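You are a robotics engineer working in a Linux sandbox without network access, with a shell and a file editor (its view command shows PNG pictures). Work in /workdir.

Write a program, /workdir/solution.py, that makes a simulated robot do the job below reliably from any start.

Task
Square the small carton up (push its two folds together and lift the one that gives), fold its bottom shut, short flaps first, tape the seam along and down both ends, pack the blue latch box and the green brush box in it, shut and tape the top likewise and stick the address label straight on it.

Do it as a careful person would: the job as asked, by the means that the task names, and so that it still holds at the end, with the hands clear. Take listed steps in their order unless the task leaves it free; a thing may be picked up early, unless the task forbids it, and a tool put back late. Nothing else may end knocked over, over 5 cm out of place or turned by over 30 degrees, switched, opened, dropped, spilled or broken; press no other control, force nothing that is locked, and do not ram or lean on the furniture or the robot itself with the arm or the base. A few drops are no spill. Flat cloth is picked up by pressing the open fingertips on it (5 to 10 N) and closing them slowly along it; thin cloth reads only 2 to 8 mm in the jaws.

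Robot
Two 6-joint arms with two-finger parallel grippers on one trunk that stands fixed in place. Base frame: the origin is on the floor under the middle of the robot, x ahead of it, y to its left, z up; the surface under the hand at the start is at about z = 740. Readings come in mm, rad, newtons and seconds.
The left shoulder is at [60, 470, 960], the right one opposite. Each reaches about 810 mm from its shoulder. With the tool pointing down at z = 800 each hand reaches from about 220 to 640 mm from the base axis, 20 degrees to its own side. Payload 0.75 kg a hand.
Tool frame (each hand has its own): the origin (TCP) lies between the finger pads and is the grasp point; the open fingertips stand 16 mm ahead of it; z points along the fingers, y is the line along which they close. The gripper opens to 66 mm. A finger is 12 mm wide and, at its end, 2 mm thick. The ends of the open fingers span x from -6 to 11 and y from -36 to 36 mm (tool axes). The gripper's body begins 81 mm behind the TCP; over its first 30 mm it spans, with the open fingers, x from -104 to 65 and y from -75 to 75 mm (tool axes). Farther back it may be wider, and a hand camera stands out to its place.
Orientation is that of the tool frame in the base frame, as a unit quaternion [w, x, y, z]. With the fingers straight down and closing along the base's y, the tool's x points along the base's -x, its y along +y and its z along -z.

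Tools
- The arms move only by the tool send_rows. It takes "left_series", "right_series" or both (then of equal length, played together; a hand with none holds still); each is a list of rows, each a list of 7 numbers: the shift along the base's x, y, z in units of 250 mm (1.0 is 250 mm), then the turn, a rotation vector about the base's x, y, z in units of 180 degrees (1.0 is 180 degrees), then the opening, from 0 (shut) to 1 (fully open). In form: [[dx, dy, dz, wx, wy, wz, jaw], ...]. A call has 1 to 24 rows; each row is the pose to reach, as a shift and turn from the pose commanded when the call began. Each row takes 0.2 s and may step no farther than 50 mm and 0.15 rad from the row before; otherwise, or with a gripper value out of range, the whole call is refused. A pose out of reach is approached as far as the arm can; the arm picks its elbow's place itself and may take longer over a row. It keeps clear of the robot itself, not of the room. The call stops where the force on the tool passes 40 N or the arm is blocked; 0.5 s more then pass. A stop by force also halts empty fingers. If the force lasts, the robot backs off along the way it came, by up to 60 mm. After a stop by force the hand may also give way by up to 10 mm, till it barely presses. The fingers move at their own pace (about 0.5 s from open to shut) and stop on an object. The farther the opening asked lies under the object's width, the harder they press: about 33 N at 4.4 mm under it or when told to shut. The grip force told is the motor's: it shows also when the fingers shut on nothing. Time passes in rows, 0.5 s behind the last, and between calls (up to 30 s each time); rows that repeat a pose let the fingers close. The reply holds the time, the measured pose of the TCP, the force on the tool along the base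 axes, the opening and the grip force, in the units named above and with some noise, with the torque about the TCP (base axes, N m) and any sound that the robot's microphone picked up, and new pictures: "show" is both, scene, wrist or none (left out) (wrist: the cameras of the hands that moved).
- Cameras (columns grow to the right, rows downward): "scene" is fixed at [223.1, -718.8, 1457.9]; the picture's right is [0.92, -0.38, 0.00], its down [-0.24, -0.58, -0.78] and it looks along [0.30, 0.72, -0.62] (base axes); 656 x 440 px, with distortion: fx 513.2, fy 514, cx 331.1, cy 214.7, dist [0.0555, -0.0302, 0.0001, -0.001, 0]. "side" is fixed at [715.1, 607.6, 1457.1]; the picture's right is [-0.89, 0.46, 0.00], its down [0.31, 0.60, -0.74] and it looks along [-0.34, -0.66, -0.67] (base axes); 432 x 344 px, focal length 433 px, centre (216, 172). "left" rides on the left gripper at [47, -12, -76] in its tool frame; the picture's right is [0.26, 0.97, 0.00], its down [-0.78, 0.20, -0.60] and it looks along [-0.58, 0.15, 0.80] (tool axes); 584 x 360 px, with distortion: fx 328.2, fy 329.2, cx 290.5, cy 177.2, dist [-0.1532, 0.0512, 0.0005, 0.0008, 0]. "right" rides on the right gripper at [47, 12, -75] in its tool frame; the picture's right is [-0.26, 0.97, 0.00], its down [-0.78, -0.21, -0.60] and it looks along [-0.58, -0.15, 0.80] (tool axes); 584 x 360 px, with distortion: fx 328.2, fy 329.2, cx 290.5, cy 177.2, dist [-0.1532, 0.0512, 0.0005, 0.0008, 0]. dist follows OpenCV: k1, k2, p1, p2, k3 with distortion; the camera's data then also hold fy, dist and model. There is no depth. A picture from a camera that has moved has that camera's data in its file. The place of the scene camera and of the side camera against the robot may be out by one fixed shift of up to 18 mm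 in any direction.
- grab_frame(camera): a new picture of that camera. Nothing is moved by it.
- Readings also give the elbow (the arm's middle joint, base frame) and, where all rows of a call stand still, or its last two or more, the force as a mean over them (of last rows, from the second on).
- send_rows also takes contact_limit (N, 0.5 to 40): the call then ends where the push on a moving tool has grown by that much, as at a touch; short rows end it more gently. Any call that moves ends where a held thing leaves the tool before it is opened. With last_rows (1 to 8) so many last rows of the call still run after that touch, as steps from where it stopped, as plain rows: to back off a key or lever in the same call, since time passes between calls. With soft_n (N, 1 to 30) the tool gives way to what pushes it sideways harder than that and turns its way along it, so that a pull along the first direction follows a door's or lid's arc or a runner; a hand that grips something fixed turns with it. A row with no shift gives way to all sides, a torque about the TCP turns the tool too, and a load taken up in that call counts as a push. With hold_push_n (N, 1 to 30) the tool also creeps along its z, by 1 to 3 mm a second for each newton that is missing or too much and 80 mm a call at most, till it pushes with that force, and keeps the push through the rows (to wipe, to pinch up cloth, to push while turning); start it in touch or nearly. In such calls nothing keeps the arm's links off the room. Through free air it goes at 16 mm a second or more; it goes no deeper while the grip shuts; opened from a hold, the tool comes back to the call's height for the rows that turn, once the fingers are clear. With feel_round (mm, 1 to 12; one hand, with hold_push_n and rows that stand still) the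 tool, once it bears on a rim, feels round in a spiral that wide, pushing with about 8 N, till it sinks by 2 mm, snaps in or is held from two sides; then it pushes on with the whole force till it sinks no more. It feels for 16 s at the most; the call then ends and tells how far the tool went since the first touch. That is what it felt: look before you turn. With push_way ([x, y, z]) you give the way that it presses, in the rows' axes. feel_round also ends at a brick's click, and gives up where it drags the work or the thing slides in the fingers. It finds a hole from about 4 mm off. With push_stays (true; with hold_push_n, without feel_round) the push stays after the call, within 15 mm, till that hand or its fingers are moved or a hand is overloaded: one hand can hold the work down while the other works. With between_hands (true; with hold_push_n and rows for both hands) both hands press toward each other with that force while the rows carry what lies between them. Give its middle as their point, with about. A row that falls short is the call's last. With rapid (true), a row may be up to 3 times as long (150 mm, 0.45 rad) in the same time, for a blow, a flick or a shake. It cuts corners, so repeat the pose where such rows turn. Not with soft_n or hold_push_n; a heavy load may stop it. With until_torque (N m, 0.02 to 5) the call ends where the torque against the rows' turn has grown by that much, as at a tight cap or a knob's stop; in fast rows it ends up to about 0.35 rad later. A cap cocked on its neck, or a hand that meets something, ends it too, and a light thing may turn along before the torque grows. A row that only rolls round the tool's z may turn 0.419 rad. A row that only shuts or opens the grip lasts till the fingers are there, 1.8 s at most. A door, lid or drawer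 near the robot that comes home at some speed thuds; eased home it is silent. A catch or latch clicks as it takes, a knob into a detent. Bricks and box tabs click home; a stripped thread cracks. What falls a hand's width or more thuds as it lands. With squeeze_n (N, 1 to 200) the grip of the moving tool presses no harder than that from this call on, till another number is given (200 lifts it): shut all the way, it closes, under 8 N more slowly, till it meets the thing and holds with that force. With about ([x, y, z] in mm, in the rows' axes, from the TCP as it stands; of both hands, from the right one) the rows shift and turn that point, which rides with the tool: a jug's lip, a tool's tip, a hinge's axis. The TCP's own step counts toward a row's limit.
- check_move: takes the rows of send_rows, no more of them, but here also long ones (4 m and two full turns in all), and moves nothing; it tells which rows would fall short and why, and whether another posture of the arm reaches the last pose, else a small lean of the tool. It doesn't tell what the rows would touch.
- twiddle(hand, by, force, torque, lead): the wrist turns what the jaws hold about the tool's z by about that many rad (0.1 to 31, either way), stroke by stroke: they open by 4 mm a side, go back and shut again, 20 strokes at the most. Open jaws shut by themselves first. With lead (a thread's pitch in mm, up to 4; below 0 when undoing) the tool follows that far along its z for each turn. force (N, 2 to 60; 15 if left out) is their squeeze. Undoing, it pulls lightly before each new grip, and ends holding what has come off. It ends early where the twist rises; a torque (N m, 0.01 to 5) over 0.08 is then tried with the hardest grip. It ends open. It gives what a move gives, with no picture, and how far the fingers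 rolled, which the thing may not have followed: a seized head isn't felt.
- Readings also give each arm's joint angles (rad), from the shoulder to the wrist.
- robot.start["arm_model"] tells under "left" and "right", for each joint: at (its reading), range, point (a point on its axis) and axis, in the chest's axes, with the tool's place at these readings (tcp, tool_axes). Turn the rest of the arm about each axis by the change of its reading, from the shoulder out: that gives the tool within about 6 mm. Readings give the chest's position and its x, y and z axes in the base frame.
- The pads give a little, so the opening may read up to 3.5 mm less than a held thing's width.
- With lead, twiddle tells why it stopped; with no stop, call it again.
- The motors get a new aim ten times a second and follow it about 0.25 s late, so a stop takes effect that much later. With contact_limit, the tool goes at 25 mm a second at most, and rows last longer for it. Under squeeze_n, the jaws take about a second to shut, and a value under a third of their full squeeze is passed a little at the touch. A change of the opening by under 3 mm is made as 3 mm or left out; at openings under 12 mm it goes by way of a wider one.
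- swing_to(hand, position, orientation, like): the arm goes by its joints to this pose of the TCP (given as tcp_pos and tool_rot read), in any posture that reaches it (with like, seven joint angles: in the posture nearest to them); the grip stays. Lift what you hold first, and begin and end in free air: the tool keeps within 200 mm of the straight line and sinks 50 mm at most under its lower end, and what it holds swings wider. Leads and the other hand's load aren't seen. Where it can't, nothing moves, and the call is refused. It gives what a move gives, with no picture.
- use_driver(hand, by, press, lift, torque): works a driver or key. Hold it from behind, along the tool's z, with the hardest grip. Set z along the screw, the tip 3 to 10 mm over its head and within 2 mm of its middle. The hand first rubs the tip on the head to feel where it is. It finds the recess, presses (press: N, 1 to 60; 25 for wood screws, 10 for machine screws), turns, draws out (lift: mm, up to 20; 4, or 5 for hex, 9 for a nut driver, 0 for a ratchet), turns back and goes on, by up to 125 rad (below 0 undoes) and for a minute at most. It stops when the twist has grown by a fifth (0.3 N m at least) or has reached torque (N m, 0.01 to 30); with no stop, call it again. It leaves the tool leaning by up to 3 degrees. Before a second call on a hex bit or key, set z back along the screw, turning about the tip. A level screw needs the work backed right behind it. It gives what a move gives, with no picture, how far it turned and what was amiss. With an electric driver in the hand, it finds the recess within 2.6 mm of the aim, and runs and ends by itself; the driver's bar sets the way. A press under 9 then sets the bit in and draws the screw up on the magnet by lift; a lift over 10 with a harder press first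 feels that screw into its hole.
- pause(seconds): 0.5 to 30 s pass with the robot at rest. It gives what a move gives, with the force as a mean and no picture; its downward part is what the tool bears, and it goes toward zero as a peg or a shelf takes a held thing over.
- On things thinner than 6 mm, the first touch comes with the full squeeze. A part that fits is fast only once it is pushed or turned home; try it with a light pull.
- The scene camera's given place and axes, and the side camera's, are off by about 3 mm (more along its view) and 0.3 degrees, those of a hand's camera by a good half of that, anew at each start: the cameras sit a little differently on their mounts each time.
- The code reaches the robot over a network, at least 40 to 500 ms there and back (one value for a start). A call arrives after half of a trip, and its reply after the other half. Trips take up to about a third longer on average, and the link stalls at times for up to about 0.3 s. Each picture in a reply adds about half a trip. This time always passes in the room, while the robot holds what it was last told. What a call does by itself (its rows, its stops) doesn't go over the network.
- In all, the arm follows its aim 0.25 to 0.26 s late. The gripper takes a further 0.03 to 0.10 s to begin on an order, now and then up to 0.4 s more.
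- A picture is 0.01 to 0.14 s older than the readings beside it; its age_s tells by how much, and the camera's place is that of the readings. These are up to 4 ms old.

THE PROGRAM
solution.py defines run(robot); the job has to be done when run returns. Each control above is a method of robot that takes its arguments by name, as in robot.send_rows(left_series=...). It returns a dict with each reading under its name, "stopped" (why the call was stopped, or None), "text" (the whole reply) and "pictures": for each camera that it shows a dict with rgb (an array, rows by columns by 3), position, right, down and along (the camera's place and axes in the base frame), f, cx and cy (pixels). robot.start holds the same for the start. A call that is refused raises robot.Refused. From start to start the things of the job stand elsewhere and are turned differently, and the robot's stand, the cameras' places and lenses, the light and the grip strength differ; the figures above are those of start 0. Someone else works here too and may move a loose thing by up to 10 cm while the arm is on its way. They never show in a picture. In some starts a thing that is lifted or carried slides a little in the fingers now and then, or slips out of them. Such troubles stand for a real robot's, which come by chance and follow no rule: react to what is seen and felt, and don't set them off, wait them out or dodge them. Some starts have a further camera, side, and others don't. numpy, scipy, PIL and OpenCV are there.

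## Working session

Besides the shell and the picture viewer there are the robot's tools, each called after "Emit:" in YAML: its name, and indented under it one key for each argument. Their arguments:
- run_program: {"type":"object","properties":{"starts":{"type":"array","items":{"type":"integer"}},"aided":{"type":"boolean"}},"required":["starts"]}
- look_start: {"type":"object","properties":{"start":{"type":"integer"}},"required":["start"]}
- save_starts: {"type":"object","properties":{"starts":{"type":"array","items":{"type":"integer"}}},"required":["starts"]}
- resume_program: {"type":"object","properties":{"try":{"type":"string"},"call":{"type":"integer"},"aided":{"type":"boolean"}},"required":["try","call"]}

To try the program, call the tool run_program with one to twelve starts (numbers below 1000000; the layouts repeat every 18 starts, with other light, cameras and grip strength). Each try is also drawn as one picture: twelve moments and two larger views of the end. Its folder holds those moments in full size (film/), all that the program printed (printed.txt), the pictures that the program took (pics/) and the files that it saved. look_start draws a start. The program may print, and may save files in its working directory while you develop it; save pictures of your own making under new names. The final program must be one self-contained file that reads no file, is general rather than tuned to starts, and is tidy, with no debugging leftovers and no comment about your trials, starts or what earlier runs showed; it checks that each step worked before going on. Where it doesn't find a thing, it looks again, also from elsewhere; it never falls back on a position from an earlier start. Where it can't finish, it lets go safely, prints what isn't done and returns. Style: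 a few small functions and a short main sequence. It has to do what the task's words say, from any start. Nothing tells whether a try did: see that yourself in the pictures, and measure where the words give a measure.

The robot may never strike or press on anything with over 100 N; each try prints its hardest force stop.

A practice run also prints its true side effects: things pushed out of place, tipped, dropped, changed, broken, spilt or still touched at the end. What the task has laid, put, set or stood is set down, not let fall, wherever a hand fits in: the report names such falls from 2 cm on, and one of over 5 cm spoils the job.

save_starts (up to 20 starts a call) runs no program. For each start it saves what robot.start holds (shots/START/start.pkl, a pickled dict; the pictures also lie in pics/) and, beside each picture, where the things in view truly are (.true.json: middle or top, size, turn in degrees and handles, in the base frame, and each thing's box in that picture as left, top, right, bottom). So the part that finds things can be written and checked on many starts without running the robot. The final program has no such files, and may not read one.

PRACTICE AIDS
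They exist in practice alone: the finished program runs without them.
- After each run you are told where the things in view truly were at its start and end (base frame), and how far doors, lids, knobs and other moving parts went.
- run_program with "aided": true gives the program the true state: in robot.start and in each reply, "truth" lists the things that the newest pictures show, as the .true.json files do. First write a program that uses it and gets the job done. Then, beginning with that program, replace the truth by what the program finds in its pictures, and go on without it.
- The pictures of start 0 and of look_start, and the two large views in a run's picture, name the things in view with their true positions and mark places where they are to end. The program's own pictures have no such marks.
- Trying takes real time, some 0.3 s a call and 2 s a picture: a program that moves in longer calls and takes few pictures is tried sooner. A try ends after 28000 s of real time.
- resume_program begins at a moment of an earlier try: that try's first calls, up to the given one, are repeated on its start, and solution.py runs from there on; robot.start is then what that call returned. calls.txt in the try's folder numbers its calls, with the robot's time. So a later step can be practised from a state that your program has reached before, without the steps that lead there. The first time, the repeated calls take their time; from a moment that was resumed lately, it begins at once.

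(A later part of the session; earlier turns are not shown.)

Emit:
run_program:
  starts: [230,243,247,248,249,250,251,252,253,254,255,256]

```text
start 230: the program ran to its end; ended at 1457 s after 553 calls; force stops 0; side effects: none; picture: runs/077_start230/film.png
truly, at the start (base frame, mm): small carton middle [407.0, -192.0, 742.0], turned -63.0 degrees; blue latch box middle [315.0, 27.0, 760.0], turned -166.0 degrees; small carton inside top [367.0, -213.0, 818.0], turned -63.0 degrees; green brush box middle [440.0, 23.0, 756.0], turned -16.0 degrees; address label middle [573.0, 48.0, 815.0], turned -113.0 degrees; small carton left bottom flap middle [315.0, -200.0, 748.0], turned to 0.0 degrees (shut 90.0, open 0.0); small carton front bottom flap middle [328.0, -233.0, 742.0], turned to 0.0 degrees (shut 90.0, open 0.0); small carton left wall middle [391.0, -161.0, 748.0], turned to 2.0 degrees (shut 90.0, open 0.0); small carton back bottom flap middle [397.0, -366.0, 751.0], turned to 0.0 degrees (shut 90.0, open 0.0); small carton back wall middle [476.0, -325.0, 751.0], turned to 178.0 degrees (shut 90.0, open 0.0); small carton left top flap middle [466.0, -122.0, 748.0], turned to 0.0 degrees (shut 90.0, open 0.0); small carton front top flap middle [486.0, -151.0, 742.0], turned to 0.0 degrees (shut 90.0, open 0.0); small carton back top flap middle [554.0, -284.0, 751.0], turned to 0.0 degrees (shut 90.0, open 0.0); label feeder middle [597.0, 38.0, 777.0], turned -113.0 degrees
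truly, at the end (base frame, mm): small carton middle [353.0, -151.0, 793.0], turned 139.0 degrees; blue latch box middle [421.0, -62.0, 767.0], turned -134.0 degrees; small carton inside top [403.0, -93.0, 748.0], turned 139.0 degrees; green brush box middle [374.0, -115.0, 763.0], turned 48.0 degrees; address label middle [427.0, -64.0, 845.0], turned -130.0 degrees; small carton front top flap middle [378.0, -122.0, 843.0], turned to 90.2 degrees (shut 90.0, open 0.0); small carton left top flap middle [456.0, -141.0, 835.0], turned to 95.7 degrees (shut 90.0, open 0.0); small carton left wall middle [485.0, -165.0, 792.0], turned to 87.7 degrees (shut 90.0, open 0.0); small carton back top flap middle [425.0, -60.0, 843.0], turned to 90.4 degrees (shut 90.0, open 0.0); small carton front bottom flap middle [378.0, -122.0, 742.0], turned to 89.9 degrees (shut 90.0, open 0.0); small carton left bottom flap middle [456.0, -141.0, 746.0], turned to 89.7 degrees (shut 90.0, open 0.0); yellow tape gun middle [537.0, -549.0, 769.0], turned 22.0 degrees; small carton right wall middle [318.0, -17.0, 792.0], turned to 87.7 degrees (shut 90.0, open 0.0); small carton back bottom flap middle [425.0, -60.0, 742.0], turned to 89.9 degrees (shut 90.0, open 0.0); small carton back wall middle [450.0, -32.0, 792.0], turned to 92.3 degrees (shut 90.0, open 0.0)
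truly, parts that move: small carton left bottom flap turns from 90 (shut) to 0 (open) degrees: 0 at the start, 0 to 166.6 on the way, 89.7 at the end; small carton front bottom flap turns from 90 (shut) to 0 (open) degrees: 0 at the start, -67.6 to 90.5 on the way, 89.9 at the end; small carton left wall turns from 90 (shut) to 0 (open) degrees: 2 at the start, 2 to 135 on the way, 87.7 at the end; small carton back bottom flap turns from 90 (shut) to 0 (open) degrees: 0 at the start, -68.5 to 90.4 on the way, 89.9 at the end; small carton back wall turns from 90 (shut) to 0 (open) degrees: 178 at the start, 45 to 178 on the way, 92.3 at the end; small carton left top flap turns from 90 (shut) to 0 (open) degrees: 0 at the start, 0 to 165.6 on the way, 95.7 at the end; small carton front top flap turns from 90 (shut) to 0 (open) degrees: 0 at the start, -68.5 to 90.5 on the way, 90.2 at the end; small carton back top flap turns from 90 (shut) to 0 (open) degrees: 0 at the start, -68.3 to 90.5 on the way, 90.4 at the end
Trying to make room: the green box is not in the fingers.
The carton is packed, taped and labelled.

start 243: the program ran to its end; ended at 1407 s after 543 calls; force stops 0; side effects: none; picture: runs/077_start243/film.png
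truly, at the start (base frame, mm): small carton middle [545.0, -159.0, 742.0], turned -91.0 degrees; blue latch box middle [340.0, -35.0, 760.0], turned -87.0 degrees; small carton inside top [500.0, -158.0, 818.0], turned -91.0 degrees; green brush box middle [430.0, 59.0, 756.0], turned 145.0 degrees; address label middle [579.0, 115.0, 815.0], turned -65.0 degrees; small carton back bottom flap middle [453.0, -307.0, 751.0], turned to 0.0 degrees (shut 90.0, open 0.0); small carton front bottom flap middle [456.0, -157.0, 742.0], turned to 0.0 degrees (shut 90.0, open 0.0); small carton right bottom flap middle [456.0, -342.0, 744.0], turned to -0.0 degrees (shut 90.0, open 0.0); small carton left bottom flap middle [461.0, -122.0, 748.0], turned to 0.0 degrees (shut 90.0, open 0.0); small carton back wall middle [542.0, -308.0, 751.0], turned to 178.0 degrees (shut 90.0, open 0.0); small carton right wall middle [541.0, -344.0, 744.0], turned to 2.0 degrees (shut 90.0, open 0.0); small carton left wall middle [546.0, -123.0, 748.0], turned to 2.0 degrees (shut 90.0, open 0.0); small carton back top flap middle [631.0, -310.0, 751.0], turned to 0.0 degrees (shut 90.0, open 0.0); small carton right top flap middle [626.0, -345.0, 744.0], turned to -0.0 degrees (shut 90.0, open 0.0); small carton front top flap middle [634.0, -160.0, 742.0], turned to 0.0 degrees (shut 90.0, open 0.0); small carton left top flap middle [631.0, -125.0, 748.0], turned to 0.0 degrees (shut 90.0, open 0.0)
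truly, at the end (base frame, mm): small carton middle [343.0, -154.0, 793.0], turned 134.0 degrees; blue latch box middle [419.0, -74.0, 767.0], turned -137.0 degrees; small carton inside top [398.0, -100.0, 748.0], turned 134.0 degrees; green brush box middle [370.0, -123.0, 763.0], turned -135.0 degrees; address label middle [427.0, -77.0, 845.0], turned -135.0 degrees; small carton front top flap middle [370.0, -127.0, 843.0], turned to 90.1 degrees (shut 90.0, open 0.0); small carton left top flap middle [447.0, -152.0, 837.0], turned to 93.9 degrees (shut 90.0, open 0.0); small carton left wall middle [474.0, -178.0, 792.0], turned to 87.8 degrees (shut 90.0, open 0.0); small carton back top flap middle [422.0, -69.0, 843.0], turned to 90.4 degrees (shut 90.0, open 0.0); small carton front bottom flap middle [370.0, -127.0, 742.0], turned to 89.9 degrees (shut 90.0, open 0.0); small carton left bottom flap middle [447.0, -152.0, 746.0], turned to 89.7 degrees (shut 90.0, open 0.0); yellow tape gun middle [513.0, -558.0, 769.0], turned -6.0 degrees; small carton back wall middle [449.0, -42.0, 792.0], turned to 92.2 degrees (shut 90.0, open 0.0); small carton back bottom flap middle [422.0, -69.0, 742.0], turned to 89.9 degrees (shut 90.0, open 0.0)
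truly, parts that move: small carton back bottom flap turns from 90 (shut) to 0 (open) degrees: 0 at the start, -68.2 to 90.4 on the way, 89.9 at the end; small carton front bottom flap turns from 90 (shut) to 0 (open) degrees: 0 at the start, -66.5 to 90.5 on the way, 89.9 at the end; small carton right bottom flap turns from 90 (shut) to 0 (open) degrees: -0 at the start, -4.3 to 159.6 on the way, 89.7 at the end; small carton left bottom flap turns from 90 (shut) to 0 (open) degrees: 0 at the start, 0 to 162.7 on the way, 89.7 at the end; small carton back wall turns from 90 (shut) to 0 (open) degrees: 178 at the start, 45 to 178 on the way, 92.2 at the end; small carton right wall turns from 90 (shut) to 0 (open) degrees: 2 at the start, 2 to 135 on the way, 87.8 at the end; small carton left wall turns from 90 (shut) to 0 (open) degrees: 2 at the start, 2 to 135 on the way, 87.8 at the end; small carton back top flap turns from 90 (shut) to 0 (open) degrees: 0 at the start, -67.3 to 90.4 on the way, 90.4 at the end
The carton is packed, taped and labelled.

start 247: the program ran to its end; ended at 1432 s after 562 calls; force stops 0; side effects: none; picture: runs/077_start247/film.png
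truly, at the start (base frame, mm): small carton middle [445.0, -55.0, 742.0], turned -90.0 degrees; blue latch box middle [562.0, 100.0, 760.0], turned -76.0 degrees; small carton inside top [400.0, -55.0, 818.0], turned -90.0 degrees; green brush box middle [321.0, 248.0, 756.0], turned -106.0 degrees; address label middle [550.0, 220.0, 815.0], turned -90.0 degrees; small carton front bottom flap middle [356.0, -55.0, 742.0], turned to 0.0 degrees (shut 90.0, open 0.0); small carton left bottom flap middle [360.0, -20.0, 748.0], turned to 0.0 degrees (shut 90.0, open 0.0); small carton back bottom flap middle [356.0, -205.0, 751.0], turned to 0.0 degrees (shut 90.0, open 0.0); small carton left wall middle [445.0, -20.0, 748.0], turned to 2.0 degrees (shut 90.0, open 0.0); label feeder middle [576.0, 220.0, 777.0], turned -90.0 degrees; small carton back wall middle [445.0, -205.0, 751.0], turned to 178.0 degrees (shut 90.0, open 0.0); small carton right bottom flap middle [360.0, -240.0, 744.0], turned to -0.0 degrees (shut 90.0, open 0.0); small carton right wall middle [445.0, -240.0, 744.0], turned to 2.0 degrees (shut 90.0, open 0.0); small carton left top flap middle [530.0, -20.0, 748.0], turned to 0.0 degrees (shut 90.0, open 0.0); small carton front top flap middle [534.0, -55.0, 742.0], turned to 0.0 degrees (shut 90.0, open 0.0); small carton back top flap middle [534.0, -205.0, 751.0], turned to 0.0 degrees (shut 90.0, open 0.0)
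truly, at the end (base frame, mm): small carton middle [349.0, -151.0, 792.0], turned 136.0 degrees; blue latch box middle [425.0, -70.0, 767.0], turned -134.0 degrees; small carton inside top [402.0, -96.0, 748.0], turned 136.0 degrees; green brush box middle [375.0, -119.0, 763.0], turned 46.0 degrees; address label middle [428.0, -74.0, 845.0], turned -133.0 degrees; small carton front top flap middle [375.0, -124.0, 843.0], turned to 90.1 degrees (shut 90.0, open 0.0); small carton left top flap middle [452.0, -146.0, 837.0], turned to 93.3 degrees (shut 90.0, open 0.0); yellow tape gun middle [463.0, -482.0, 769.0], turned 10.0 degrees; small carton left wall middle [480.0, -171.0, 792.0], turned to 87.7 degrees (shut 90.0, open 0.0); small carton back top flap middle [424.0, -64.0, 843.0], turned to 90.4 degrees (shut 90.0, open 0.0); small carton front bottom flap middle [375.0, -124.0, 742.0], turned to 90.0 degrees (shut 90.0, open 0.0); small carton left bottom flap middle [452.0, -146.0, 745.0], turned to 89.7 degrees (shut 90.0, open 0.0); label feeder middle [576.0, 220.0, 777.0], turned -90.0 degrees; small carton back wall middle [451.0, -36.0, 792.0], turned to 92.3 degrees (shut 90.0, open 0.0); small carton back bottom flap middle [424.0, -64.0, 742.0], turned to 90.0 degrees (shut 90.0, open 0.0)
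truly, parts that move: small carton front bottom flap turns from 90 (shut) to 0 (open) degrees: 0 at the start, -67.3 to 90.5 on the way, 90 at the end; small carton left bottom flap turns from 90 (shut) to 0 (open) degrees: 0 at the start, 0 to 164.9 on the way, 89.7 at the end; small carton back bottom flap turns from 90 (shut) to 0 (open) degrees: 0 at the start, -68 to 90.5 on the way, 90 at the end; small carton left wall turns from 90 (shut) to 0 (open) degrees: 2 at the start, 2 to 135 on the way, 87.7 at the end; small carton back wall turns from 90 (shut) to 0 (open) degrees: 178 at the start, 45 to 178 on the way, 92.3 at the end; small carton right bottom flap turns from 90 (shut) to 0 (open) degrees: -0 at the start, -4.4 to 165.1 on the way, 89.7 at the end; small carton right wall turns from 90 (shut) to 0 (open) degrees: 2 at the start, 2 to 135 on the way, 87.7 at the end; small carton left top flap turns from 90 (shut) to 0 (open) degrees: 0 at the start, 0 to 161.6 on the way, 93.3 at the end
Trying to tape the bottom: the tape gun has slipped out of the right hand.
The carton is packed, taped and labelled.

start 248: the program ran to its end; ended at 1551 s after 537 calls; force stops 0; side effects: none; picture: runs/077_start248/film.png
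truly, at the start (base frame, mm): small carton middle [407.0, -192.0, 742.0], turned -63.0 degrees; blue latch box middle [315.0, 27.0, 760.0], turned -166.0 degrees; small carton inside top [367.0, -213.0, 818.0], turned -63.0 degrees; green brush box middle [440.0, 23.0, 756.0], turned -16.0 degrees; address label middle [573.0, 47.0, 815.0], turned -113.0 degrees; small carton back wall middle [475.0, -325.0, 751.0], turned to 178.0 degrees (shut 90.0, open 0.0); small carton left wall middle [391.0, -161.0, 748.0], turned to 2.0 degrees (shut 90.0, open 0.0); small carton back bottom flap middle [396.0, -366.0, 751.0], turned to 0.0 degrees (shut 90.0, open 0.0); small carton front bottom flap middle [328.0, -233.0, 742.0], turned to 0.0 degrees (shut 90.0, open 0.0); small carton left bottom flap middle [315.0, -200.0, 748.0], turned to 0.0 degrees (shut 90.0, open 0.0); small carton right wall middle [492.0, -357.0, 744.0], turned to 2.0 degrees (shut 90.0, open 0.0); small carton back top flap middle [554.0, -285.0, 751.0], turned to 0.0 degrees (shut 90.0, open 0.0); small carton front top flap middle [486.0, -151.0, 742.0], turned to 0.0 degrees (shut 90.0, open 0.0); small carton left top flap middle [466.0, -122.0, 748.0], turned to 0.0 degrees (shut 90.0, open 0.0); small carton right bottom flap middle [416.0, -396.0, 744.0], turned to -0.0 degrees (shut 90.0, open 0.0); label feeder middle [597.0, 37.0, 777.0], turned -113.0 degrees
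truly, at the end (base frame, mm): small carton middle [344.0, -151.0, 793.0], turned 135.0 degrees; blue latch box middle [414.0, -66.0, 767.0], turned -135.0 degrees; small carton inside top [398.0, -96.0, 748.0], turned 135.0 degrees; green brush box middle [366.0, -117.0, 763.0], turned -136.0 degrees; address label middle [422.0, -70.0, 845.0], turned -135.0 degrees; small carton front top flap middle [371.0, -123.0, 843.0], turned to 90.1 degrees (shut 90.0, open 0.0); small carton left top flap middle [447.0, -147.0, 835.0], turned to 96.2 degrees (shut 90.0, open 0.0); small carton left wall middle [475.0, -172.0, 792.0], turned to 87.5 degrees (shut 90.0, open 0.0); small carton back top flap middle [421.0, -64.0, 843.0], turned to 90.4 degrees (shut 90.0, open 0.0); small carton front bottom flap middle [371.0, -124.0, 742.0], turned to 89.9 degrees (shut 90.0, open 0.0); small carton left bottom flap middle [447.0, -147.0, 746.0], turned to 89.7 degrees (shut 90.0, open 0.0); small carton right top flap middle [344.0, -41.0, 836.0], turned to 95.2 degrees (shut 90.0, open 0.0); yellow tape gun middle [531.0, -556.0, 769.0], turned 20.0 degrees; small carton right wall middle [316.0, -15.0, 792.0], turned to 87.5 degrees (shut 90.0, open 0.0); small carton back wall middle [447.0, -37.0, 792.0], turned to 92.5 degrees (shut 90.0, open 0.0); small carton back bottom flap middle [421.0, -64.0, 742.0], turned to 89.9 degrees (shut 90.0, open 0.0)
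truly, parts that move: small carton back wall turns from 90 (shut) to 0 (open) degrees: 178 at the start, 45 to 178 on the way, 92.5 at the end; small carton left wall turns from 90 (shut) to 0 (open) degrees: 2 at the start, 2 to 135 on the way, 87.5 at the end; small carton back bottom flap turns from 90 (shut) to 0 (open) degrees: 0 at the start, -68.3 to 90.5 on the way, 89.9 at the end; small carton front bottom flap turns from 90 (shut) to 0 (open) degrees: 0 at the start, -66.6 to 90.5 on the way, 89.9 at the end; small carton left bottom flap turns from 90 (shut) to 0 (open) degrees: 0 at the start, 0 to 164 on the way, 89.7 at the end; small carton right wall turns from 90 (shut) to 0 (open) degrees: 2 at the start, 2 to 135 on the way, 87.5 at the end; small carton back top flap turns from 90 (shut) to 0 (open) degrees: 0 at the start, -67.6 to 90.5 on the way, 90.4 at the end; small carton front top flap turns from 90 (shut) to 0 (open) degrees: 0 at the start, -68.3 to 90.5 on the way, 90.1 at the end
The carton is packed, taped and labelled.

start 249: the program ran to its end; ended at 1521 s after 529 calls; force stops 0; side effects: none; picture: runs/077_start249/film.png
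truly, at the start (base frame, mm): small carton middle [445.0, -55.0, 742.0], turned -90.0 degrees; blue latch box middle [333.0, 174.0, 760.0], turned 91.0 degrees; small carton inside top [400.0, -55.0, 818.0], turned -90.0 degrees; green brush box middle [441.0, 223.0, 756.0], turned -109.0 degrees; address label middle [550.0, 220.0, 815.0], turned -90.0 degrees; small carton left bottom flap middle [360.0, -20.0, 748.0], turned to 0.0 degrees (shut 90.0, open 0.0); small carton front bottom flap middle [356.0, -55.0, 742.0], turned to 0.0 degrees (shut 90.0, open 0.0); label feeder middle [576.0, 220.0, 777.0], turned -90.0 degrees; small carton left wall middle [445.0, -20.0, 748.0], turned to 2.0 degrees (shut 90.0, open 0.0); small carton back bottom flap middle [356.0, -205.0, 751.0], turned to 0.0 degrees (shut 90.0, open 0.0); small carton right bottom flap middle [360.0, -240.0, 744.0], turned to -0.0 degrees (shut 90.0, open 0.0); small carton back wall middle [445.0, -205.0, 751.0], turned to 178.0 degrees (shut 90.0, open 0.0); small carton left top flap middle [530.0, -20.0, 748.0], turned to 0.0 degrees (shut 90.0, open 0.0); small carton right wall middle [445.0, -240.0, 744.0], turned to 2.0 degrees (shut 90.0, open 0.0); small carton front top flap middle [534.0, -55.0, 742.0], turned to 0.0 degrees (shut 90.0, open 0.0); small carton back top flap middle [534.0, -205.0, 751.0], turned to 0.0 degrees (shut 90.0, open 0.0)
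truly, at the end (base frame, mm): small carton middle [342.0, -144.0, 793.0], turned 135.0 degrees; blue latch box middle [417.0, -64.0, 767.0], turned 43.0 degrees; small carton inside top [397.0, -90.0, 748.0], turned 135.0 degrees; green brush box middle [365.0, -111.0, 763.0], turned -136.0 degrees; address label middle [422.0, -66.0, 845.0], turned -135.0 degrees; small carton front top flap middle [369.0, -117.0, 843.0], turned to 90.1 degrees (shut 90.0, open 0.0); small carton left top flap middle [447.0, -141.0, 836.0], turned to 94.9 degrees (shut 90.0, open 0.0); yellow tape gun middle [465.0, -474.0, 769.0], turned 11.0 degrees; small carton left wall middle [474.0, -168.0, 792.0], turned to 88.3 degrees (shut 90.0, open 0.0); small carton back top flap middle [421.0, -60.0, 843.0], turned to 90.5 degrees (shut 90.0, open 0.0); small carton front bottom flap middle [369.0, -117.0, 742.0], turned to 89.9 degrees (shut 90.0, open 0.0); small carton left bottom flap middle [446.0, -141.0, 746.0], turned to 89.7 degrees (shut 90.0, open 0.0); label feeder middle [576.0, 220.0, 777.0], turned -90.0 degrees; small carton back wall middle [448.0, -33.0, 792.0], turned to 91.7 degrees (shut 90.0, open 0.0); small carton back bottom flap middle [421.0, -60.0, 742.0], turned to 89.9 degrees (shut 90.0, open 0.0)
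truly, parts that move: small carton left bottom flap turns from 90 (shut) to 0 (open) degrees: 0 at the start, 0 to 164.5 on the way, 89.7 at the end; small carton front bottom flap turns from 90 (shut) to 0 (open) degrees: 0 at the start, -67.3 to 90.6 on the way, 89.9 at the end; small carton left wall turns from 90 (shut) to 0 (open) degrees: 2 at the start, 2 to 135 on the way, 88.3 at the end; small carton back bottom flap turns from 90 (shut) to 0 (open) degrees: 0 at the start, -66.6 to 90.5 on the way, 89.9 at the end; small carton right bottom flap turns from 90 (shut) to 0 (open) degrees: -0 at the start, -4.9 to 160.2 on the way, 89.7 at the end; small carton back wall turns from 90 (shut) to 0 (open) degrees: 178 at the start, 45 to 178 on the way, 91.7 at the end; small carton left top flap turns from 90 (shut) to 0 (open) degrees: 0 at the start, 0 to 162.4 on the way, 94.9 at the end; small carton right wall turns from 90 (shut) to 0 (open) degrees: 2 at the start, 2 to 135 on the way, 88.3 at the end
The carton is packed, taped and labelled.

start 250: the program ran to its end; ended at 1457 s after 514 calls; force stops 0; side effects: none; picture: runs/077_start250/film.png
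truly, at the start (base frame, mm): small carton middle [359.0, -152.0, 742.0], turned -93.0 degrees; blue latch box middle [374.0, 44.0, 760.0], turned -78.0 degrees; small carton inside top [314.0, -149.0, 818.0], turned -93.0 degrees; green brush box middle [449.0, 236.0, 756.0], turned 169.0 degrees; address label middle [546.0, 125.0, 815.0], turned -80.0 degrees; small carton left wall middle [360.0, -117.0, 748.0], turned to 2.0 degrees (shut 90.0, open 0.0); small carton left bottom flap middle [276.0, -112.0, 748.0], turned to 0.0 degrees (shut 90.0, open 0.0); small carton front bottom flap middle [270.0, -147.0, 742.0], turned to 0.0 degrees (shut 90.0, open 0.0); small carton left top flap middle [445.0, -121.0, 748.0], turned to 0.0 degrees (shut 90.0, open 0.0); small carton front top flap middle [447.0, -156.0, 742.0], turned to 0.0 degrees (shut 90.0, open 0.0); small carton back wall middle [351.0, -301.0, 751.0], turned to 178.0 degrees (shut 90.0, open 0.0); small carton back bottom flap middle [262.0, -297.0, 751.0], turned to 0.0 degrees (shut 90.0, open 0.0); small carton back top flap middle [439.0, -306.0, 751.0], turned to 0.0 degrees (shut 90.0, open 0.0); small carton right wall middle [349.0, -337.0, 744.0], turned to 2.0 degrees (shut 90.0, open 0.0); label feeder middle [572.0, 130.0, 777.0], turned -80.0 degrees; small carton right bottom flap middle [264.0, -332.0, 744.0], turned to -0.0 degrees (shut 90.0, open 0.0)
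truly, at the end (base frame, mm): small carton middle [339.0, -161.0, 792.0], turned 135.0 degrees; blue latch box middle [414.0, -75.0, 767.0], turned 42.0 degrees; small carton inside top [393.0, -107.0, 748.0], turned 135.0 degrees; address label middle [421.0, -82.0, 845.0], turned -134.0 degrees; small carton front top flap middle [366.0, -134.0, 843.0], turned to 90.1 degrees (shut 90.0, open 0.0); small carton left top flap middle [443.0, -158.0, 835.0], turned to 95.7 degrees (shut 90.0, open 0.0); small carton left wall middle [471.0, -184.0, 792.0], turned to 87.9 degrees (shut 90.0, open 0.0); small carton back top flap middle [417.0, -76.0, 843.0], turned to 90.4 degrees (shut 90.0, open 0.0); yellow tape gun middle [515.0, -508.0, 769.0], turned 11.0 degrees; small carton front bottom flap middle [366.0, -134.0, 742.0], turned to 90.0 degrees (shut 90.0, open 0.0); small carton right top flap middle [340.0, -52.0, 836.0], turned to 94.1 degrees (shut 90.0, open 0.0); small carton left bottom flap middle [443.0, -158.0, 745.0], turned to 89.7 degrees (shut 90.0, open 0.0); small carton back wall middle [444.0, -49.0, 792.0], turned to 92.1 degrees (shut 90.0, open 0.0); small carton back bottom flap middle [417.0, -76.0, 742.0], turned to 90.0 degrees (shut 90.0, open 0.0); label feeder middle [572.0, 130.0, 777.0], turned -80.0 degrees
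truly, parts that move: small carton left wall turns from 90 (shut) to 0 (open) degrees: 2 at the start, 2 to 135 on the way, 87.9 at the end; small carton left bottom flap turns from 90 (shut) to 0 (open) degrees: 0 at the start, 0 to 163.4 on the way, 89.7 at the end; small carton front bottom flap turns from 90 (shut) to 0 (open) degrees: 0 at the start, -66.9 to 90.5 on the way, 90 at the end; small carton left top flap turns from 90 (shut) to 0 (open) degrees: 0 at the start, 0 to 163.1 on the way, 95.7 at the end; small carton front top flap turns from 90 (shut) to 0 (open) degrees: 0 at the start, -68.1 to 90.5 on the way, 90.1 at the end; small carton back wall turns from 90 (shut) to 0 (open) degrees: 178 at the start, 45 to 178 on the way, 92.1 at the end; small carton back bottom flap turns from 90 (shut) to 0 (open) degrees: 0 at the start, -68.8 to 90.5 on the way, 90 at the end; small carton back top flap turns from 90 (shut) to 0 (open) degrees: 0 at the start, -66.6 to 90.5 on the way, 90.4 at the end
The carton is packed, taped and labelled.

start 251: the program ran to its end; ended at 1506 s after 532 calls; force stops 0; side effects: none; picture: runs/077_start251/film.png
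truly, at the start (base frame, mm): small carton middle [400.0, -125.0, 742.0], turned -77.0 degrees; blue latch box middle [422.0, 107.0, 760.0], turned 121.0 degrees; small carton inside top [357.0, -135.0, 818.0], turned -77.0 degrees; green brush box middle [515.0, 225.0, 756.0], turned -126.0 degrees; address label middle [633.0, 80.0, 815.0], turned -127.0 degrees; small carton back bottom flap middle [348.0, -291.0, 751.0], turned to 0.0 degrees (shut 90.0, open 0.0); small carton back wall middle [435.0, -270.0, 751.0], turned to 178.0 degrees (shut 90.0, open 0.0); small carton front bottom flap middle [314.0, -145.0, 742.0], turned to 0.0 degrees (shut 90.0, open 0.0); small carton left bottom flap middle [309.0, -110.0, 748.0], turned to 0.0 degrees (shut 90.0, open 0.0); small carton left wall middle [392.0, -90.0, 748.0], turned to 2.0 degrees (shut 90.0, open 0.0); small carton right bottom flap middle [360.0, -324.0, 744.0], turned to -0.0 degrees (shut 90.0, open 0.0); small carton right wall middle [443.0, -305.0, 744.0], turned to 2.0 degrees (shut 90.0, open 0.0); small carton back top flap middle [521.0, -250.0, 751.0], turned to 0.0 degrees (shut 90.0, open 0.0); small carton front top flap middle [487.0, -104.0, 742.0], turned to 0.0 degrees (shut 90.0, open 0.0); small carton left top flap middle [475.0, -71.0, 748.0], turned to 0.0 degrees (shut 90.0, open 0.0); small carton right top flap middle [525.0, -285.0, 744.0], turned to -0.0 degrees (shut 90.0, open 0.0)
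truly, at the end (base frame, mm): small carton middle [338.0, -154.0, 793.0], turned 133.0 degrees; blue latch box middle [414.0, -72.0, 767.0], turned -138.0 degrees; small carton inside top [394.0, -102.0, 748.0], turned 133.0 degrees; green brush box middle [365.0, -123.0, 763.0], turned -137.0 degrees; address label middle [419.0, -78.0, 845.0], turned -137.0 degrees; small carton front top flap middle [366.0, -128.0, 843.0], turned to 90.1 degrees (shut 90.0, open 0.0); small carton left top flap middle [441.0, -154.0, 835.0], turned to 96.6 degrees (shut 90.0, open 0.0); small carton left wall middle [468.0, -181.0, 792.0], turned to 87.5 degrees (shut 90.0, open 0.0); small carton back top flap middle [418.0, -71.0, 843.0], turned to 90.4 degrees (shut 90.0, open 0.0); yellow tape gun middle [525.0, -511.0, 769.0], turned 21.0 degrees; small carton front bottom flap middle [366.0, -128.0, 742.0], turned to 89.9 degrees (shut 90.0, open 0.0); small carton left bottom flap middle [441.0, -154.0, 746.0], turned to 89.7 degrees (shut 90.0, open 0.0); small carton back wall middle [446.0, -45.0, 792.0], turned to 92.5 degrees (shut 90.0, open 0.0); small carton back bottom flap middle [418.0, -71.0, 742.0], turned to 89.9 degrees (shut 90.0, open 0.0)
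truly, parts that move: small carton back bottom flap turns from 90 (shut) to 0 (open) degrees: 0 at the start, -68.5 to 90.5 on the way, 89.9 at the end; small carton back wall turns from 90 (shut) to 0 (open) degrees: 178 at the start, 45 to 178 on the way, 92.5 at the end; small carton front bottom flap turns from 90 (shut) to 0 (open) degrees: 0 at the start, -67.4 to 90.5 on the way, 89.9 at the end; small carton left bottom flap turns from 90 (shut) to 0 (open) degrees: 0 at the start, 0 to 165.1 on the way, 89.7 at the end; small carton left wall turns from 90 (shut) to 0 (open) degrees: 2 at the start, 2 to 135 on the way, 87.5 at the end; small carton right bottom flap turns from 90 (shut) to 0 (open) degrees: -0 at the start, -4.5 to 162.6 on the way, 89.7 at the end; small carton right wall turns from 90 (shut) to 0 (open) degrees: 2 at the start, 2 to 135 on the way, 87.5 at the end; small carton back top flap turns from 90 (shut) to 0 (open) degrees: 0 at the start, -67.3 to 90.5 on the way, 90.4 at the end
The carton is packed, taped and labelled.

start 252: the program ran to its end; ended at 1437 s after 546 calls; force stops 0; side effects: none; picture: runs/077_start252/film.png
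truly, at the start (base frame, mm): blue latch box middle [537.0, 101.0, 760.0], turned -81.0 degrees; small carton inside top [242.0, 14.0, 818.0], turned -87.0 degrees; green brush box middle [317.0, 254.0, 756.0], turned -62.0 degrees; address label middle [548.0, 232.0, 815.0], turned -72.0 degrees; label feeder middle [573.0, 240.0, 777.0], turned -72.0 degrees; small carton left top flap middle [370.0, 56.0, 748.0], turned to 0.0 degrees (shut 90.0, open 0.0); small carton left wall middle [285.0, 51.0, 748.0], turned to 2.0 degrees (shut 90.0, open 0.0); small carton back wall middle [295.0, -134.0, 751.0], turned to 178.0 degrees (shut 90.0, open 0.0); small carton left bottom flap middle [200.0, 46.0, 748.0], turned to 0.0 degrees (shut 90.0, open 0.0); small carton front bottom flap middle [198.0, 11.0, 742.0], turned to 0.0 degrees (shut 90.0, open 0.0); small carton front top flap middle [375.0, 21.0, 742.0], turned to 0.0 degrees (shut 90.0, open 0.0); small carton back bottom flap middle [207.0, -139.0, 751.0], turned to 0.0 degrees (shut 90.0, open 0.0); small carton back top flap middle [384.0, -129.0, 751.0], turned to 0.0 degrees (shut 90.0, open 0.0); small carton right wall middle [297.0, -169.0, 744.0], turned to 2.0 degrees (shut 90.0, open 0.0); small carton right bottom flap middle [212.0, -173.0, 744.0], turned to -0.0 degrees (shut 90.0, open 0.0); small carton right top flap middle [382.0, -164.0, 744.0], turned to -0.0 degrees (shut 90.0, open 0.0)
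truly, at the end (base frame, mm): small carton middle [343.0, -159.0, 793.0], turned 133.0 degrees; blue latch box middle [416.0, -79.0, 767.0], turned -138.0 degrees; green brush box middle [366.0, -124.0, 762.0], turned 41.0 degrees; address label middle [426.0, -82.0, 845.0], turned -136.0 degrees; yellow tape gun middle [423.0, -466.0, 769.0], turned 34.0 degrees; small carton front top flap middle [371.0, -133.0, 843.0], turned to 90.1 degrees (shut 90.0, open 0.0); small carton left top flap middle [446.0, -159.0, 835.0], turned to 96.1 degrees (shut 90.0, open 0.0); small carton left wall middle [473.0, -186.0, 792.0], turned to 87.5 degrees (shut 90.0, open 0.0); small carton back top flap middle [423.0, -75.0, 843.0], turned to 90.4 degrees (shut 90.0, open 0.0); small carton front bottom flap middle [371.0, -133.0, 742.0], turned to 89.9 degrees (shut 90.0, open 0.0); small carton left bottom flap middle [446.0, -159.0, 746.0], turned to 89.7 degrees (shut 90.0, open 0.0); small carton right top flap middle [348.0, -49.0, 837.0], turned to 93.8 degrees (shut 90.0, open 0.0); label feeder middle [573.0, 240.0, 777.0], turned -72.0 degrees; small carton right wall middle [320.0, -22.0, 792.0], turned to 87.5 degrees (shut 90.0, open 0.0); small carton back wall middle [451.0, -49.0, 792.0], turned to 92.5 degrees (shut 90.0, open 0.0); small carton back bottom flap middle [423.0, -75.0, 742.0], turned to 89.9 degrees (shut 90.0, open 0.0)
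truly, parts that move: small carton left top flap turns from 90 (shut) to 0 (open) degrees: 0 at the start, 0 to 165.7 on the way, 96.1 at the end; small carton left wall turns from 90 (shut) to 0 (open) degrees: 2 at the start, 2 to 135 on the way, 87.5 at the end; small carton back wall turns from 90 (shut) to 0 (open) degrees: 178 at the start, 45 to 178 on the way, 92.5 at the end; small carton left bottom flap turns from 90 (shut) to 0 (open) degrees: 0 at the start, 0 to 165.6 on the way, 89.7 at the end; small carton front bottom flap turns from 90 (shut) to 0 (open) degrees: 0 at the start, -66.6 to 90.5 on the way, 89.9 at the end; small carton front top flap turns from 90 (shut) to 0 (open) degrees: 0 at the start, -68.3 to 90.5 on the way, 90.1 at the end; small carton back bottom flap turns from 90 (shut) to 0 (open) degrees: 0 at the start, -67.6 to 90.4 on the way, 89.9 at the end; small carton back top flap turns from 90 (shut) to 0 (open) degrees: 0 at the start, -66.3 to 90.4 on the way, 90.4 at the end
Trying to tape the bottom: the tape does not run along the seam and down both ends.
The carton is packed, taped and labelled.

start 253: the program ran to its end; ended at 1532 s after 596 calls; force stops 0; side effects: none; picture: runs/077_start253/film.png
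truly, at the start (base frame, mm): small carton middle [438.0, -84.0, 742.0], turned -119.0 degrees; blue latch box middle [360.0, 152.0, 760.0], turned 55.0 degrees; small carton inside top [399.0, -62.0, 818.0], turned -119.0 degrees; green brush box middle [539.0, 93.0, 756.0], turned 82.0 degrees; address label middle [484.0, 229.0, 815.0], turned -72.0 degrees; small carton back wall middle [366.0, -215.0, 751.0], turned to 178.0 degrees (shut 90.0, open 0.0); small carton back bottom flap middle [288.0, -172.0, 751.0], turned to 0.0 degrees (shut 90.0, open 0.0); small carton left wall middle [455.0, -53.0, 748.0], turned to 2.0 degrees (shut 90.0, open 0.0); small carton front bottom flap middle [361.0, -41.0, 742.0], turned to 0.0 degrees (shut 90.0, open 0.0); small carton back top flap middle [444.0, -258.0, 751.0], turned to 0.0 degrees (shut 90.0, open 0.0); small carton left bottom flap middle [381.0, -12.0, 748.0], turned to 0.0 degrees (shut 90.0, open 0.0); small carton front top flap middle [516.0, -127.0, 742.0], turned to 0.0 degrees (shut 90.0, open 0.0); small carton left top flap middle [530.0, -94.0, 748.0], turned to 0.0 degrees (shut 90.0, open 0.0); label feeder middle [509.0, 237.0, 777.0], turned -72.0 degrees; carton leaflet middle [750.0, -131.0, 873.0], turned -86.0 degrees; yellow tape gun middle [457.0, -512.0, 769.0], turned -6.0 degrees
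truly, at the end (base frame, mm): small carton middle [341.0, -154.0, 793.0], turned 133.0 degrees; blue latch box middle [418.0, -77.0, 767.0], turned 42.0 degrees; small carton inside top [397.0, -102.0, 748.0], turned 133.0 degrees; green brush box middle [368.0, -123.0, 763.0], turned 42.0 degrees; address label middle [424.0, -76.0, 845.0], turned -137.0 degrees; small carton front top flap middle [369.0, -128.0, 843.0], turned to 90.1 degrees (shut 90.0, open 0.0); small carton left top flap middle [444.0, -155.0, 836.0], turned to 94.9 degrees (shut 90.0, open 0.0); label feeder middle [509.0, 237.0, 777.0], turned -72.0 degrees; small carton left wall middle [471.0, -182.0, 792.0], turned to 87.5 degrees (shut 90.0, open 0.0); yellow tape gun middle [467.0, -515.0, 769.0], turned -6.0 degrees; small carton back top flap middle [421.0, -71.0, 843.0], turned to 90.3 degrees (shut 90.0, open 0.0); small carton front bottom flap middle [369.0, -128.0, 742.0], turned to 89.9 degrees (shut 90.0, open 0.0); small carton left bottom flap middle [444.0, -155.0, 746.0], turned to 89.7 degrees (shut 90.0, open 0.0); small carton right top flap middle [346.0, -45.0, 837.0], turned to 93.3 degrees (shut 90.0, open 0.0); small carton right wall middle [319.0, -18.0, 792.0], turned to 87.5 degrees (shut 90.0, open 0.0); small carton back wall middle [449.0, -45.0, 792.0], turned to 92.5 degrees (shut 90.0, open 0.0)
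truly, parts that move: small carton back wall turns from 90 (shut) to 0 (open) degrees: 178 at the start, 45 to 178 on the way, 92.5 at the end; small carton back bottom flap turns from 90 (shut) to 0 (open) degrees: 0 at the start, -67.7 to 90.4 on the way, 89.9 at the end; small carton left wall turns from 90 (shut) to 0 (open) degrees: 2 at the start, 2 to 135 on the way, 87.5 at the end; small carton front bottom flap turns from 90 (shut) to 0 (open) degrees: 0 at the start, -65.6 to 90.4 on the way, 89.9 at the end; small carton back top flap turns from 90 (shut) to 0 (open) degrees: 0 at the start, -65.2 to 90.4 on the way, 90.3 at the end; small carton left bottom flap turns from 90 (shut) to 0 (open) degrees: 0 at the start, 0 to 162.1 on the way, 89.7 at the end; small carton front top flap turns from 90 (shut) to 0 (open) degrees: 0 at the start, -67.8 to 90.4 on the way, 90.1 at the end; small carton left top flap turns from 90 (shut) to 0 (open) degrees: 0 at the start, 0 to 163.9 on the way, 94.9 at the end
Trying to square the carton up: the carton does not slide to where the hands can square it up.
The carton is packed, taped and labelled.

start 254: the program ran to its end; ended at 2397 s after 900 calls; force stops 3, the hardest at 56 N; side effects: none; picture: runs/077_start254/film.png
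truly, at the start (base frame, mm): small carton middle [437.0, -281.0, 742.0], turned -90.0 degrees; blue latch box middle [279.0, -82.0, 760.0], turned -36.0 degrees; small carton inside top [393.0, -281.0, 818.0], turned -90.0 degrees; green brush box middle [351.0, 115.0, 756.0], turned 119.0 degrees; address label middle [537.0, -43.0, 815.0], turned -59.0 degrees; small carton back wall middle [438.0, -431.0, 751.0], turned to 178.0 degrees (shut 90.0, open 0.0); small carton back bottom flap middle [349.0, -431.0, 751.0], turned to 0.0 degrees (shut 90.0, open 0.0); small carton right wall middle [438.0, -466.0, 744.0], turned to 2.0 degrees (shut 90.0, open 0.0); small carton back top flap middle [527.0, -430.0, 751.0], turned to 0.0 degrees (shut 90.0, open 0.0); small carton right bottom flap middle [353.0, -466.0, 744.0], turned to -0.0 degrees (shut 90.0, open 0.0); small carton right top flap middle [523.0, -465.0, 744.0], turned to -0.0 degrees (shut 90.0, open 0.0); small carton left wall middle [437.0, -246.0, 748.0], turned to 2.0 degrees (shut 90.0, open 0.0); small carton front bottom flap middle [349.0, -281.0, 742.0], turned to 0.0 degrees (shut 90.0, open 0.0); small carton front top flap middle [526.0, -280.0, 742.0], turned to 0.0 degrees (shut 90.0, open 0.0); small carton left bottom flap middle [352.0, -246.0, 748.0], turned to 0.0 degrees (shut 90.0, open 0.0); small carton left top flap middle [522.0, -245.0, 748.0], turned to 0.0 degrees (shut 90.0, open 0.0)
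truly, at the end (base frame, mm): small carton middle [373.0, 134.0, 792.0], turned -38.0 degrees; blue latch box middle [348.0, 99.0, 767.0], turned 52.0 degrees; small carton inside top [326.0, 73.0, 748.0], turned -38.0 degrees; green brush box middle [304.0, 45.0, 763.0], turned 52.0 degrees; address label middle [498.0, -76.0, 790.0], turned -57.0 degrees; small carton left top flap middle [271.0, 117.0, 838.0], turned to 91.8 degrees (shut 90.0, open 0.0); small carton front top flap middle [350.0, 103.0, 843.0], turned to 90.3 degrees (shut 90.0, open 0.0); small carton left wall middle [240.0, 140.0, 792.0], turned to 87.5 degrees (shut 90.0, open 0.0); small carton left bottom flap middle [271.0, 117.0, 745.0], turned to 89.7 degrees (shut 90.0, open 0.0); small carton back top flap middle [307.0, 39.0, 843.0], turned to 90.4 degrees (shut 90.0, open 0.0); small carton front bottom flap middle [350.0, 103.0, 742.0], turned to 90.0 degrees (shut 90.0, open 0.0); small carton right top flap middle [386.0, 25.0, 837.0], turned to 93.3 degrees (shut 90.0, open 0.0); small carton back wall middle [284.0, 8.0, 792.0], turned to 92.5 degrees (shut 90.0, open 0.0); small carton back bottom flap middle [307.0, 39.0, 742.0], turned to 90.0 degrees (shut 90.0, open 0.0); small carton right wall middle [417.0, 2.0, 792.0], turned to 87.5 degrees (shut 90.0, open 0.0); yellow tape gun middle [492.0, -708.0, 769.0], turned 37.0 degrees
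truly, parts that move: small carton back wall turns from 90 (shut) to 0 (open) degrees: 178 at the start, 45 to 178 on the way, 92.5 at the end; small carton back bottom flap turns from 90 (shut) to 0 (open) degrees: 0 at the start, -67.8 to 90.4 on the way, 90 at the end; small carton right wall turns from 90 (shut) to 0 (open) degrees: 2 at the start, 2 to 135 on the way, 87.5 at the end; small carton back top flap turns from 90 (shut) to 0 (open) degrees: 0 at the start, -66.7 to 90.4 on the way, 90.4 at the end; small carton right bottom flap turns from 90 (shut) to 0 (open) degrees: -0 at the start, -4.9 to 159.4 on the way, 89.7 at the end; small carton right top flap turns from 90 (shut) to 0 (open) degrees: -0 at the start, -0 to 160.8 on the way, 93.3 at the end; small carton left wall turns from 90 (shut) to 0 (open) degrees: 2 at the start, 2 to 135 on the way, 87.5 at the end; small carton front bottom flap turns from 90 (shut) to 0 (open) degrees: 0 at the start, -64.9 to 90.4 on the way, 90 at the end
Trying to tape the bottom: the tape does not run along the seam and down both ends.
Trying to tape the bottom: the tape gun has slipped out of the right hand.
Trying to turn the carton over: an arm is blocked.
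Trying to turn the carton over: the flap is not in the fingers.
Trying to pack the green box: the green box has slipped out of the left hand.
Trying to stick the label on: the stuck label is not to be seen as it should be.
Trying to stick the label on: the label is not to be seen as it should be.
Trying to stick the label on: the label is not to be seen as it should be.
Trying to stick the label on: the label is not to be seen as it should be.
Not done: stick the label on; put the tape gun back

start 255: the program ran to its end; ended at 1516 s after 535 calls; force stops 0; side effects: none; picture: runs/077_start255/film.png
truly, at the start (base frame, mm): small carton middle [392.0, -154.0, 742.0], turned -72.0 degrees; blue latch box middle [308.0, 186.0, 760.0], turned 28.0 degrees; small carton inside top [350.0, -168.0, 818.0], turned -72.0 degrees; green brush box middle [290.0, 360.0, 756.0], turned -15.0 degrees; address label middle [469.0, 243.0, 815.0], turned -83.0 degrees; small carton left wall middle [381.0, -121.0, 748.0], turned to 2.0 degrees (shut 90.0, open 0.0); small carton left bottom flap middle [301.0, -148.0, 748.0], turned to 0.0 degrees (shut 90.0, open 0.0); small carton front bottom flap middle [308.0, -182.0, 742.0], turned to 0.0 degrees (shut 90.0, open 0.0); small carton left top flap middle [462.0, -94.0, 748.0], turned to 0.0 degrees (shut 90.0, open 0.0); small carton front top flap middle [477.0, -126.0, 742.0], turned to 0.0 degrees (shut 90.0, open 0.0); small carton back wall middle [440.0, -296.0, 751.0], turned to 178.0 degrees (shut 90.0, open 0.0); small carton back bottom flap middle [355.0, -324.0, 751.0], turned to 0.0 degrees (shut 90.0, open 0.0); small carton back top flap middle [524.0, -268.0, 751.0],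 turned to 0.0 degrees (shut 90.0, open 0.0); small carton right wall middle [451.0, -330.0, 744.0], turned to 2.0 degrees (shut 90.0, open 0.0); small carton right bottom flap middle [370.0, -356.0, 744.0], turned to -0.0 degrees (shut 90.0, open 0.0); label feeder middle [495.0, 246.0, 777.0], turned -83.0 degrees
truly, at the end (base frame, mm): small carton middle [318.0, -149.0, 793.0], turned 134.0 degrees; blue latch box middle [395.0, -67.0, 767.0], turned 44.0 degrees; small carton inside top [373.0, -95.0, 748.0], turned 134.0 degrees; green brush box middle [344.0, -117.0, 763.0], turned 45.0 degrees; address label middle [397.0, -67.0, 845.0], turned -135.0 degrees; small carton front top flap middle [345.0, -122.0, 843.0], turned to 90.2 degrees (shut 90.0, open 0.0); small carton left top flap middle [422.0, -147.0, 835.0], turned to 96.8 degrees (shut 90.0, open 0.0); label feeder middle [495.0, 246.0, 777.0], turned -83.0 degrees; small carton left wall middle [450.0, -173.0, 793.0], turned to 88.0 degrees (shut 90.0, open 0.0); yellow tape gun middle [478.0, -502.0, 769.0], turned 3.0 degrees; small carton back top flap middle [397.0, -64.0, 843.0], turned to 90.5 degrees (shut 90.0, open 0.0); small carton left bottom flap middle [422.0, -147.0, 746.0], turned to 89.7 degrees (shut 90.0, open 0.0); small carton front bottom flap middle [345.0, -122.0, 742.0], turned to 89.9 degrees (shut 90.0, open 0.0); small carton back wall middle [424.0, -38.0, 792.0], turned to 92.0 degrees (shut 90.0, open 0.0); small carton back bottom flap middle [397.0, -65.0, 742.0], turned to 89.9 degrees (shut 90.0, open 0.0); small carton right wall middle [293.0, -13.0, 793.0], turned to 88.0 degrees (shut 90.0, open 0.0)
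truly, parts that move: small carton left wall turns from 90 (shut) to 0 (open) degrees: 2 at the start, 2 to 135 on the way, 88 at the end; small carton left bottom flap turns from 90 (shut) to 0 (open) degrees: 0 at the start, 0 to 165.7 on the way, 89.7 at the end; small carton front bottom flap turns from 90 (shut) to 0 (open) degrees: 0 at the start, -67.7 to 90.6 on the way, 89.9 at the end; small carton left top flap turns from 90 (shut) to 0 (open) degrees: 0 at the start, 0 to 165.8 on the way, 96.8 at the end; small carton front top flap turns from 90 (shut) to 0 (open) degrees: 0 at the start, -68 to 90.6 on the way, 90.2 at the end; small carton back wall turns from 90 (shut) to 0 (open) degrees: 178 at the start, 45 to 178 on the way, 92 at the end; small carton back bottom flap turns from 90 (shut) to 0 (open) degrees: 0 at the start, -68.1 to 90.5 on the way, 89.9 at the end; small carton back top flap turns from 90 (shut) to 0 (open) degrees: 0 at the start, -66.8 to 90.5 on the way, 90.5 at the end
The carton is packed, taped and labelled.

start 256: the program ran to its end; ended at 1706 s after 685 calls; force stops 2, the hardest at 40 N; side effects: none; picture: runs/077_start256/film.png
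truly, at the start (base frame, mm): blue latch box middle [407.0, -3.0, 760.0], turned 99.0 degrees; small carton inside top [512.0, -216.0, 818.0], turned -115.0 degrees; green brush box middle [372.0, 112.0, 756.0], turned 62.0 degrees; address label middle [562.0, 137.0, 815.0], turned -95.0 degrees; small carton back bottom flap middle [409.0, -334.0, 751.0], turned to 0.0 degrees (shut 90.0, open 0.0); small carton right bottom flap middle [398.0, -367.0, 744.0], turned to -0.0 degrees (shut 90.0, open 0.0); small carton front bottom flap middle [472.0, -198.0, 742.0], turned to 0.0 degrees (shut 90.0, open 0.0); small carton left bottom flap middle [490.0, -167.0, 748.0], turned to 0.0 degrees (shut 90.0, open 0.0); small carton back wall middle [490.0, -371.0, 751.0], turned to 178.0 degrees (shut 90.0, open 0.0); small carton right wall middle [475.0, -403.0, 744.0], turned to 2.0 degrees (shut 90.0, open 0.0); small carton left wall middle [567.0, -203.0, 748.0], turned to 2.0 degrees (shut 90.0, open 0.0); small carton back top flap middle [570.0, -408.0, 751.0], turned to 0.0 degrees (shut 90.0, open 0.0); small carton front top flap middle [633.0, -272.0, 742.0], turned to 0.0 degrees (shut 90.0, open 0.0); small carton left top flap middle [644.0, -239.0, 748.0], turned to 0.0 degrees (shut 90.0, open 0.0); label feeder middle [588.0, 135.0, 777.0], turned -95.0 degrees
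truly, at the end (base frame, mm): small carton middle [322.0, -132.0, 793.0], turned 133.0 degrees; blue latch box middle [398.0, -52.0, 767.0], turned 42.0 degrees; green brush box middle [348.0, -99.0, 763.0], turned 45.0 degrees; address label middle [393.0, 130.0, 740.0], turned -41.0 degrees; small carton front top flap middle [350.0, -106.0, 843.0], turned to 90.1 degrees (shut 90.0, open 0.0); small carton left top flap middle [426.0, -132.0, 836.0], turned to 95.0 degrees (shut 90.0, open 0.0); small carton left wall middle [453.0, -158.0, 792.0], turned to 87.5 degrees (shut 90.0, open 0.0); small carton back top flap middle [402.0, -48.0, 843.0], turned to 90.3 degrees (shut 90.0, open 0.0); small carton left bottom flap middle [425.0, -132.0, 745.0], turned to 89.7 degrees (shut 90.0, open 0.0); small carton front bottom flap middle [350.0, -106.0, 742.0], turned to 89.9 degrees (shut 90.0, open 0.0); small carton right top flap middle [326.0, -22.0, 837.0], turned to 94.0 degrees (shut 90.0, open 0.0); small carton right wall middle [299.0, 4.0, 792.0], turned to 87.5 degrees (shut 90.0, open 0.0); small carton back wall middle [429.0, -22.0, 792.0], turned to 92.5 degrees (shut 90.0, open 0.0); yellow tape gun middle [527.0, -636.0, 769.0], turned 22.0 degrees; small carton back bottom flap middle [402.0, -48.0, 742.0], turned to 90.0 degrees (shut 90.0, open 0.0); label feeder middle [587.0, 135.0, 777.0], turned -94.0 degrees
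truly, parts that move: small carton back bottom flap turns from 90 (shut) to 0 (open) degrees: 0 at the start, -68.5 to 90.4 on the way, 90 at the end; small carton right bottom flap turns from 90 (shut) to 0 (open) degrees: -0 at the start, -5.3 to 159.7 on the way, 89.7 at the end; small carton front bottom flap turns from 90 (shut) to 0 (open) degrees: 0 at the start, -68.6 to 90.4 on the way, 89.9 at the end; small carton left bottom flap turns from 90 (shut) to 0 (open) degrees: 0 at the start, 0 to 164.8 on the way, 89.7 at the end; small carton back wall turns from 90 (shut) to 0 (open) degrees: 178 at the start, 45 to 178 on the way, 92.5 at the end; small carton right wall turns from 90 (shut) to 0 (open) degrees: 2 at the start, 2 to 135 on the way, 87.5 at the end; small carton left wall turns from 90 (shut) to 0 (open) degrees: 2 at the start, 2 to 135 on the way, 87.5 at the end; small carton back top flap turns from 90 (shut) to 0 (open) degrees: 0 at the start, -68.7 to 90.4 on the way, 90.3 at the end
Trying to make room: the green box is not in the fingers.
Trying to tape the bottom: the tape gun has slipped out of the right hand.
Trying to stick the label on: the stuck label is not to be seen as it should be.
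Trying to stick the label on: the label is not to be seen as it should be.
Trying to stick the label on: the label is not to be seen as it should be.
Trying to stick the label on: the label is not to be seen as it should be.
Not done: stick the label on; put the tape gun back
```

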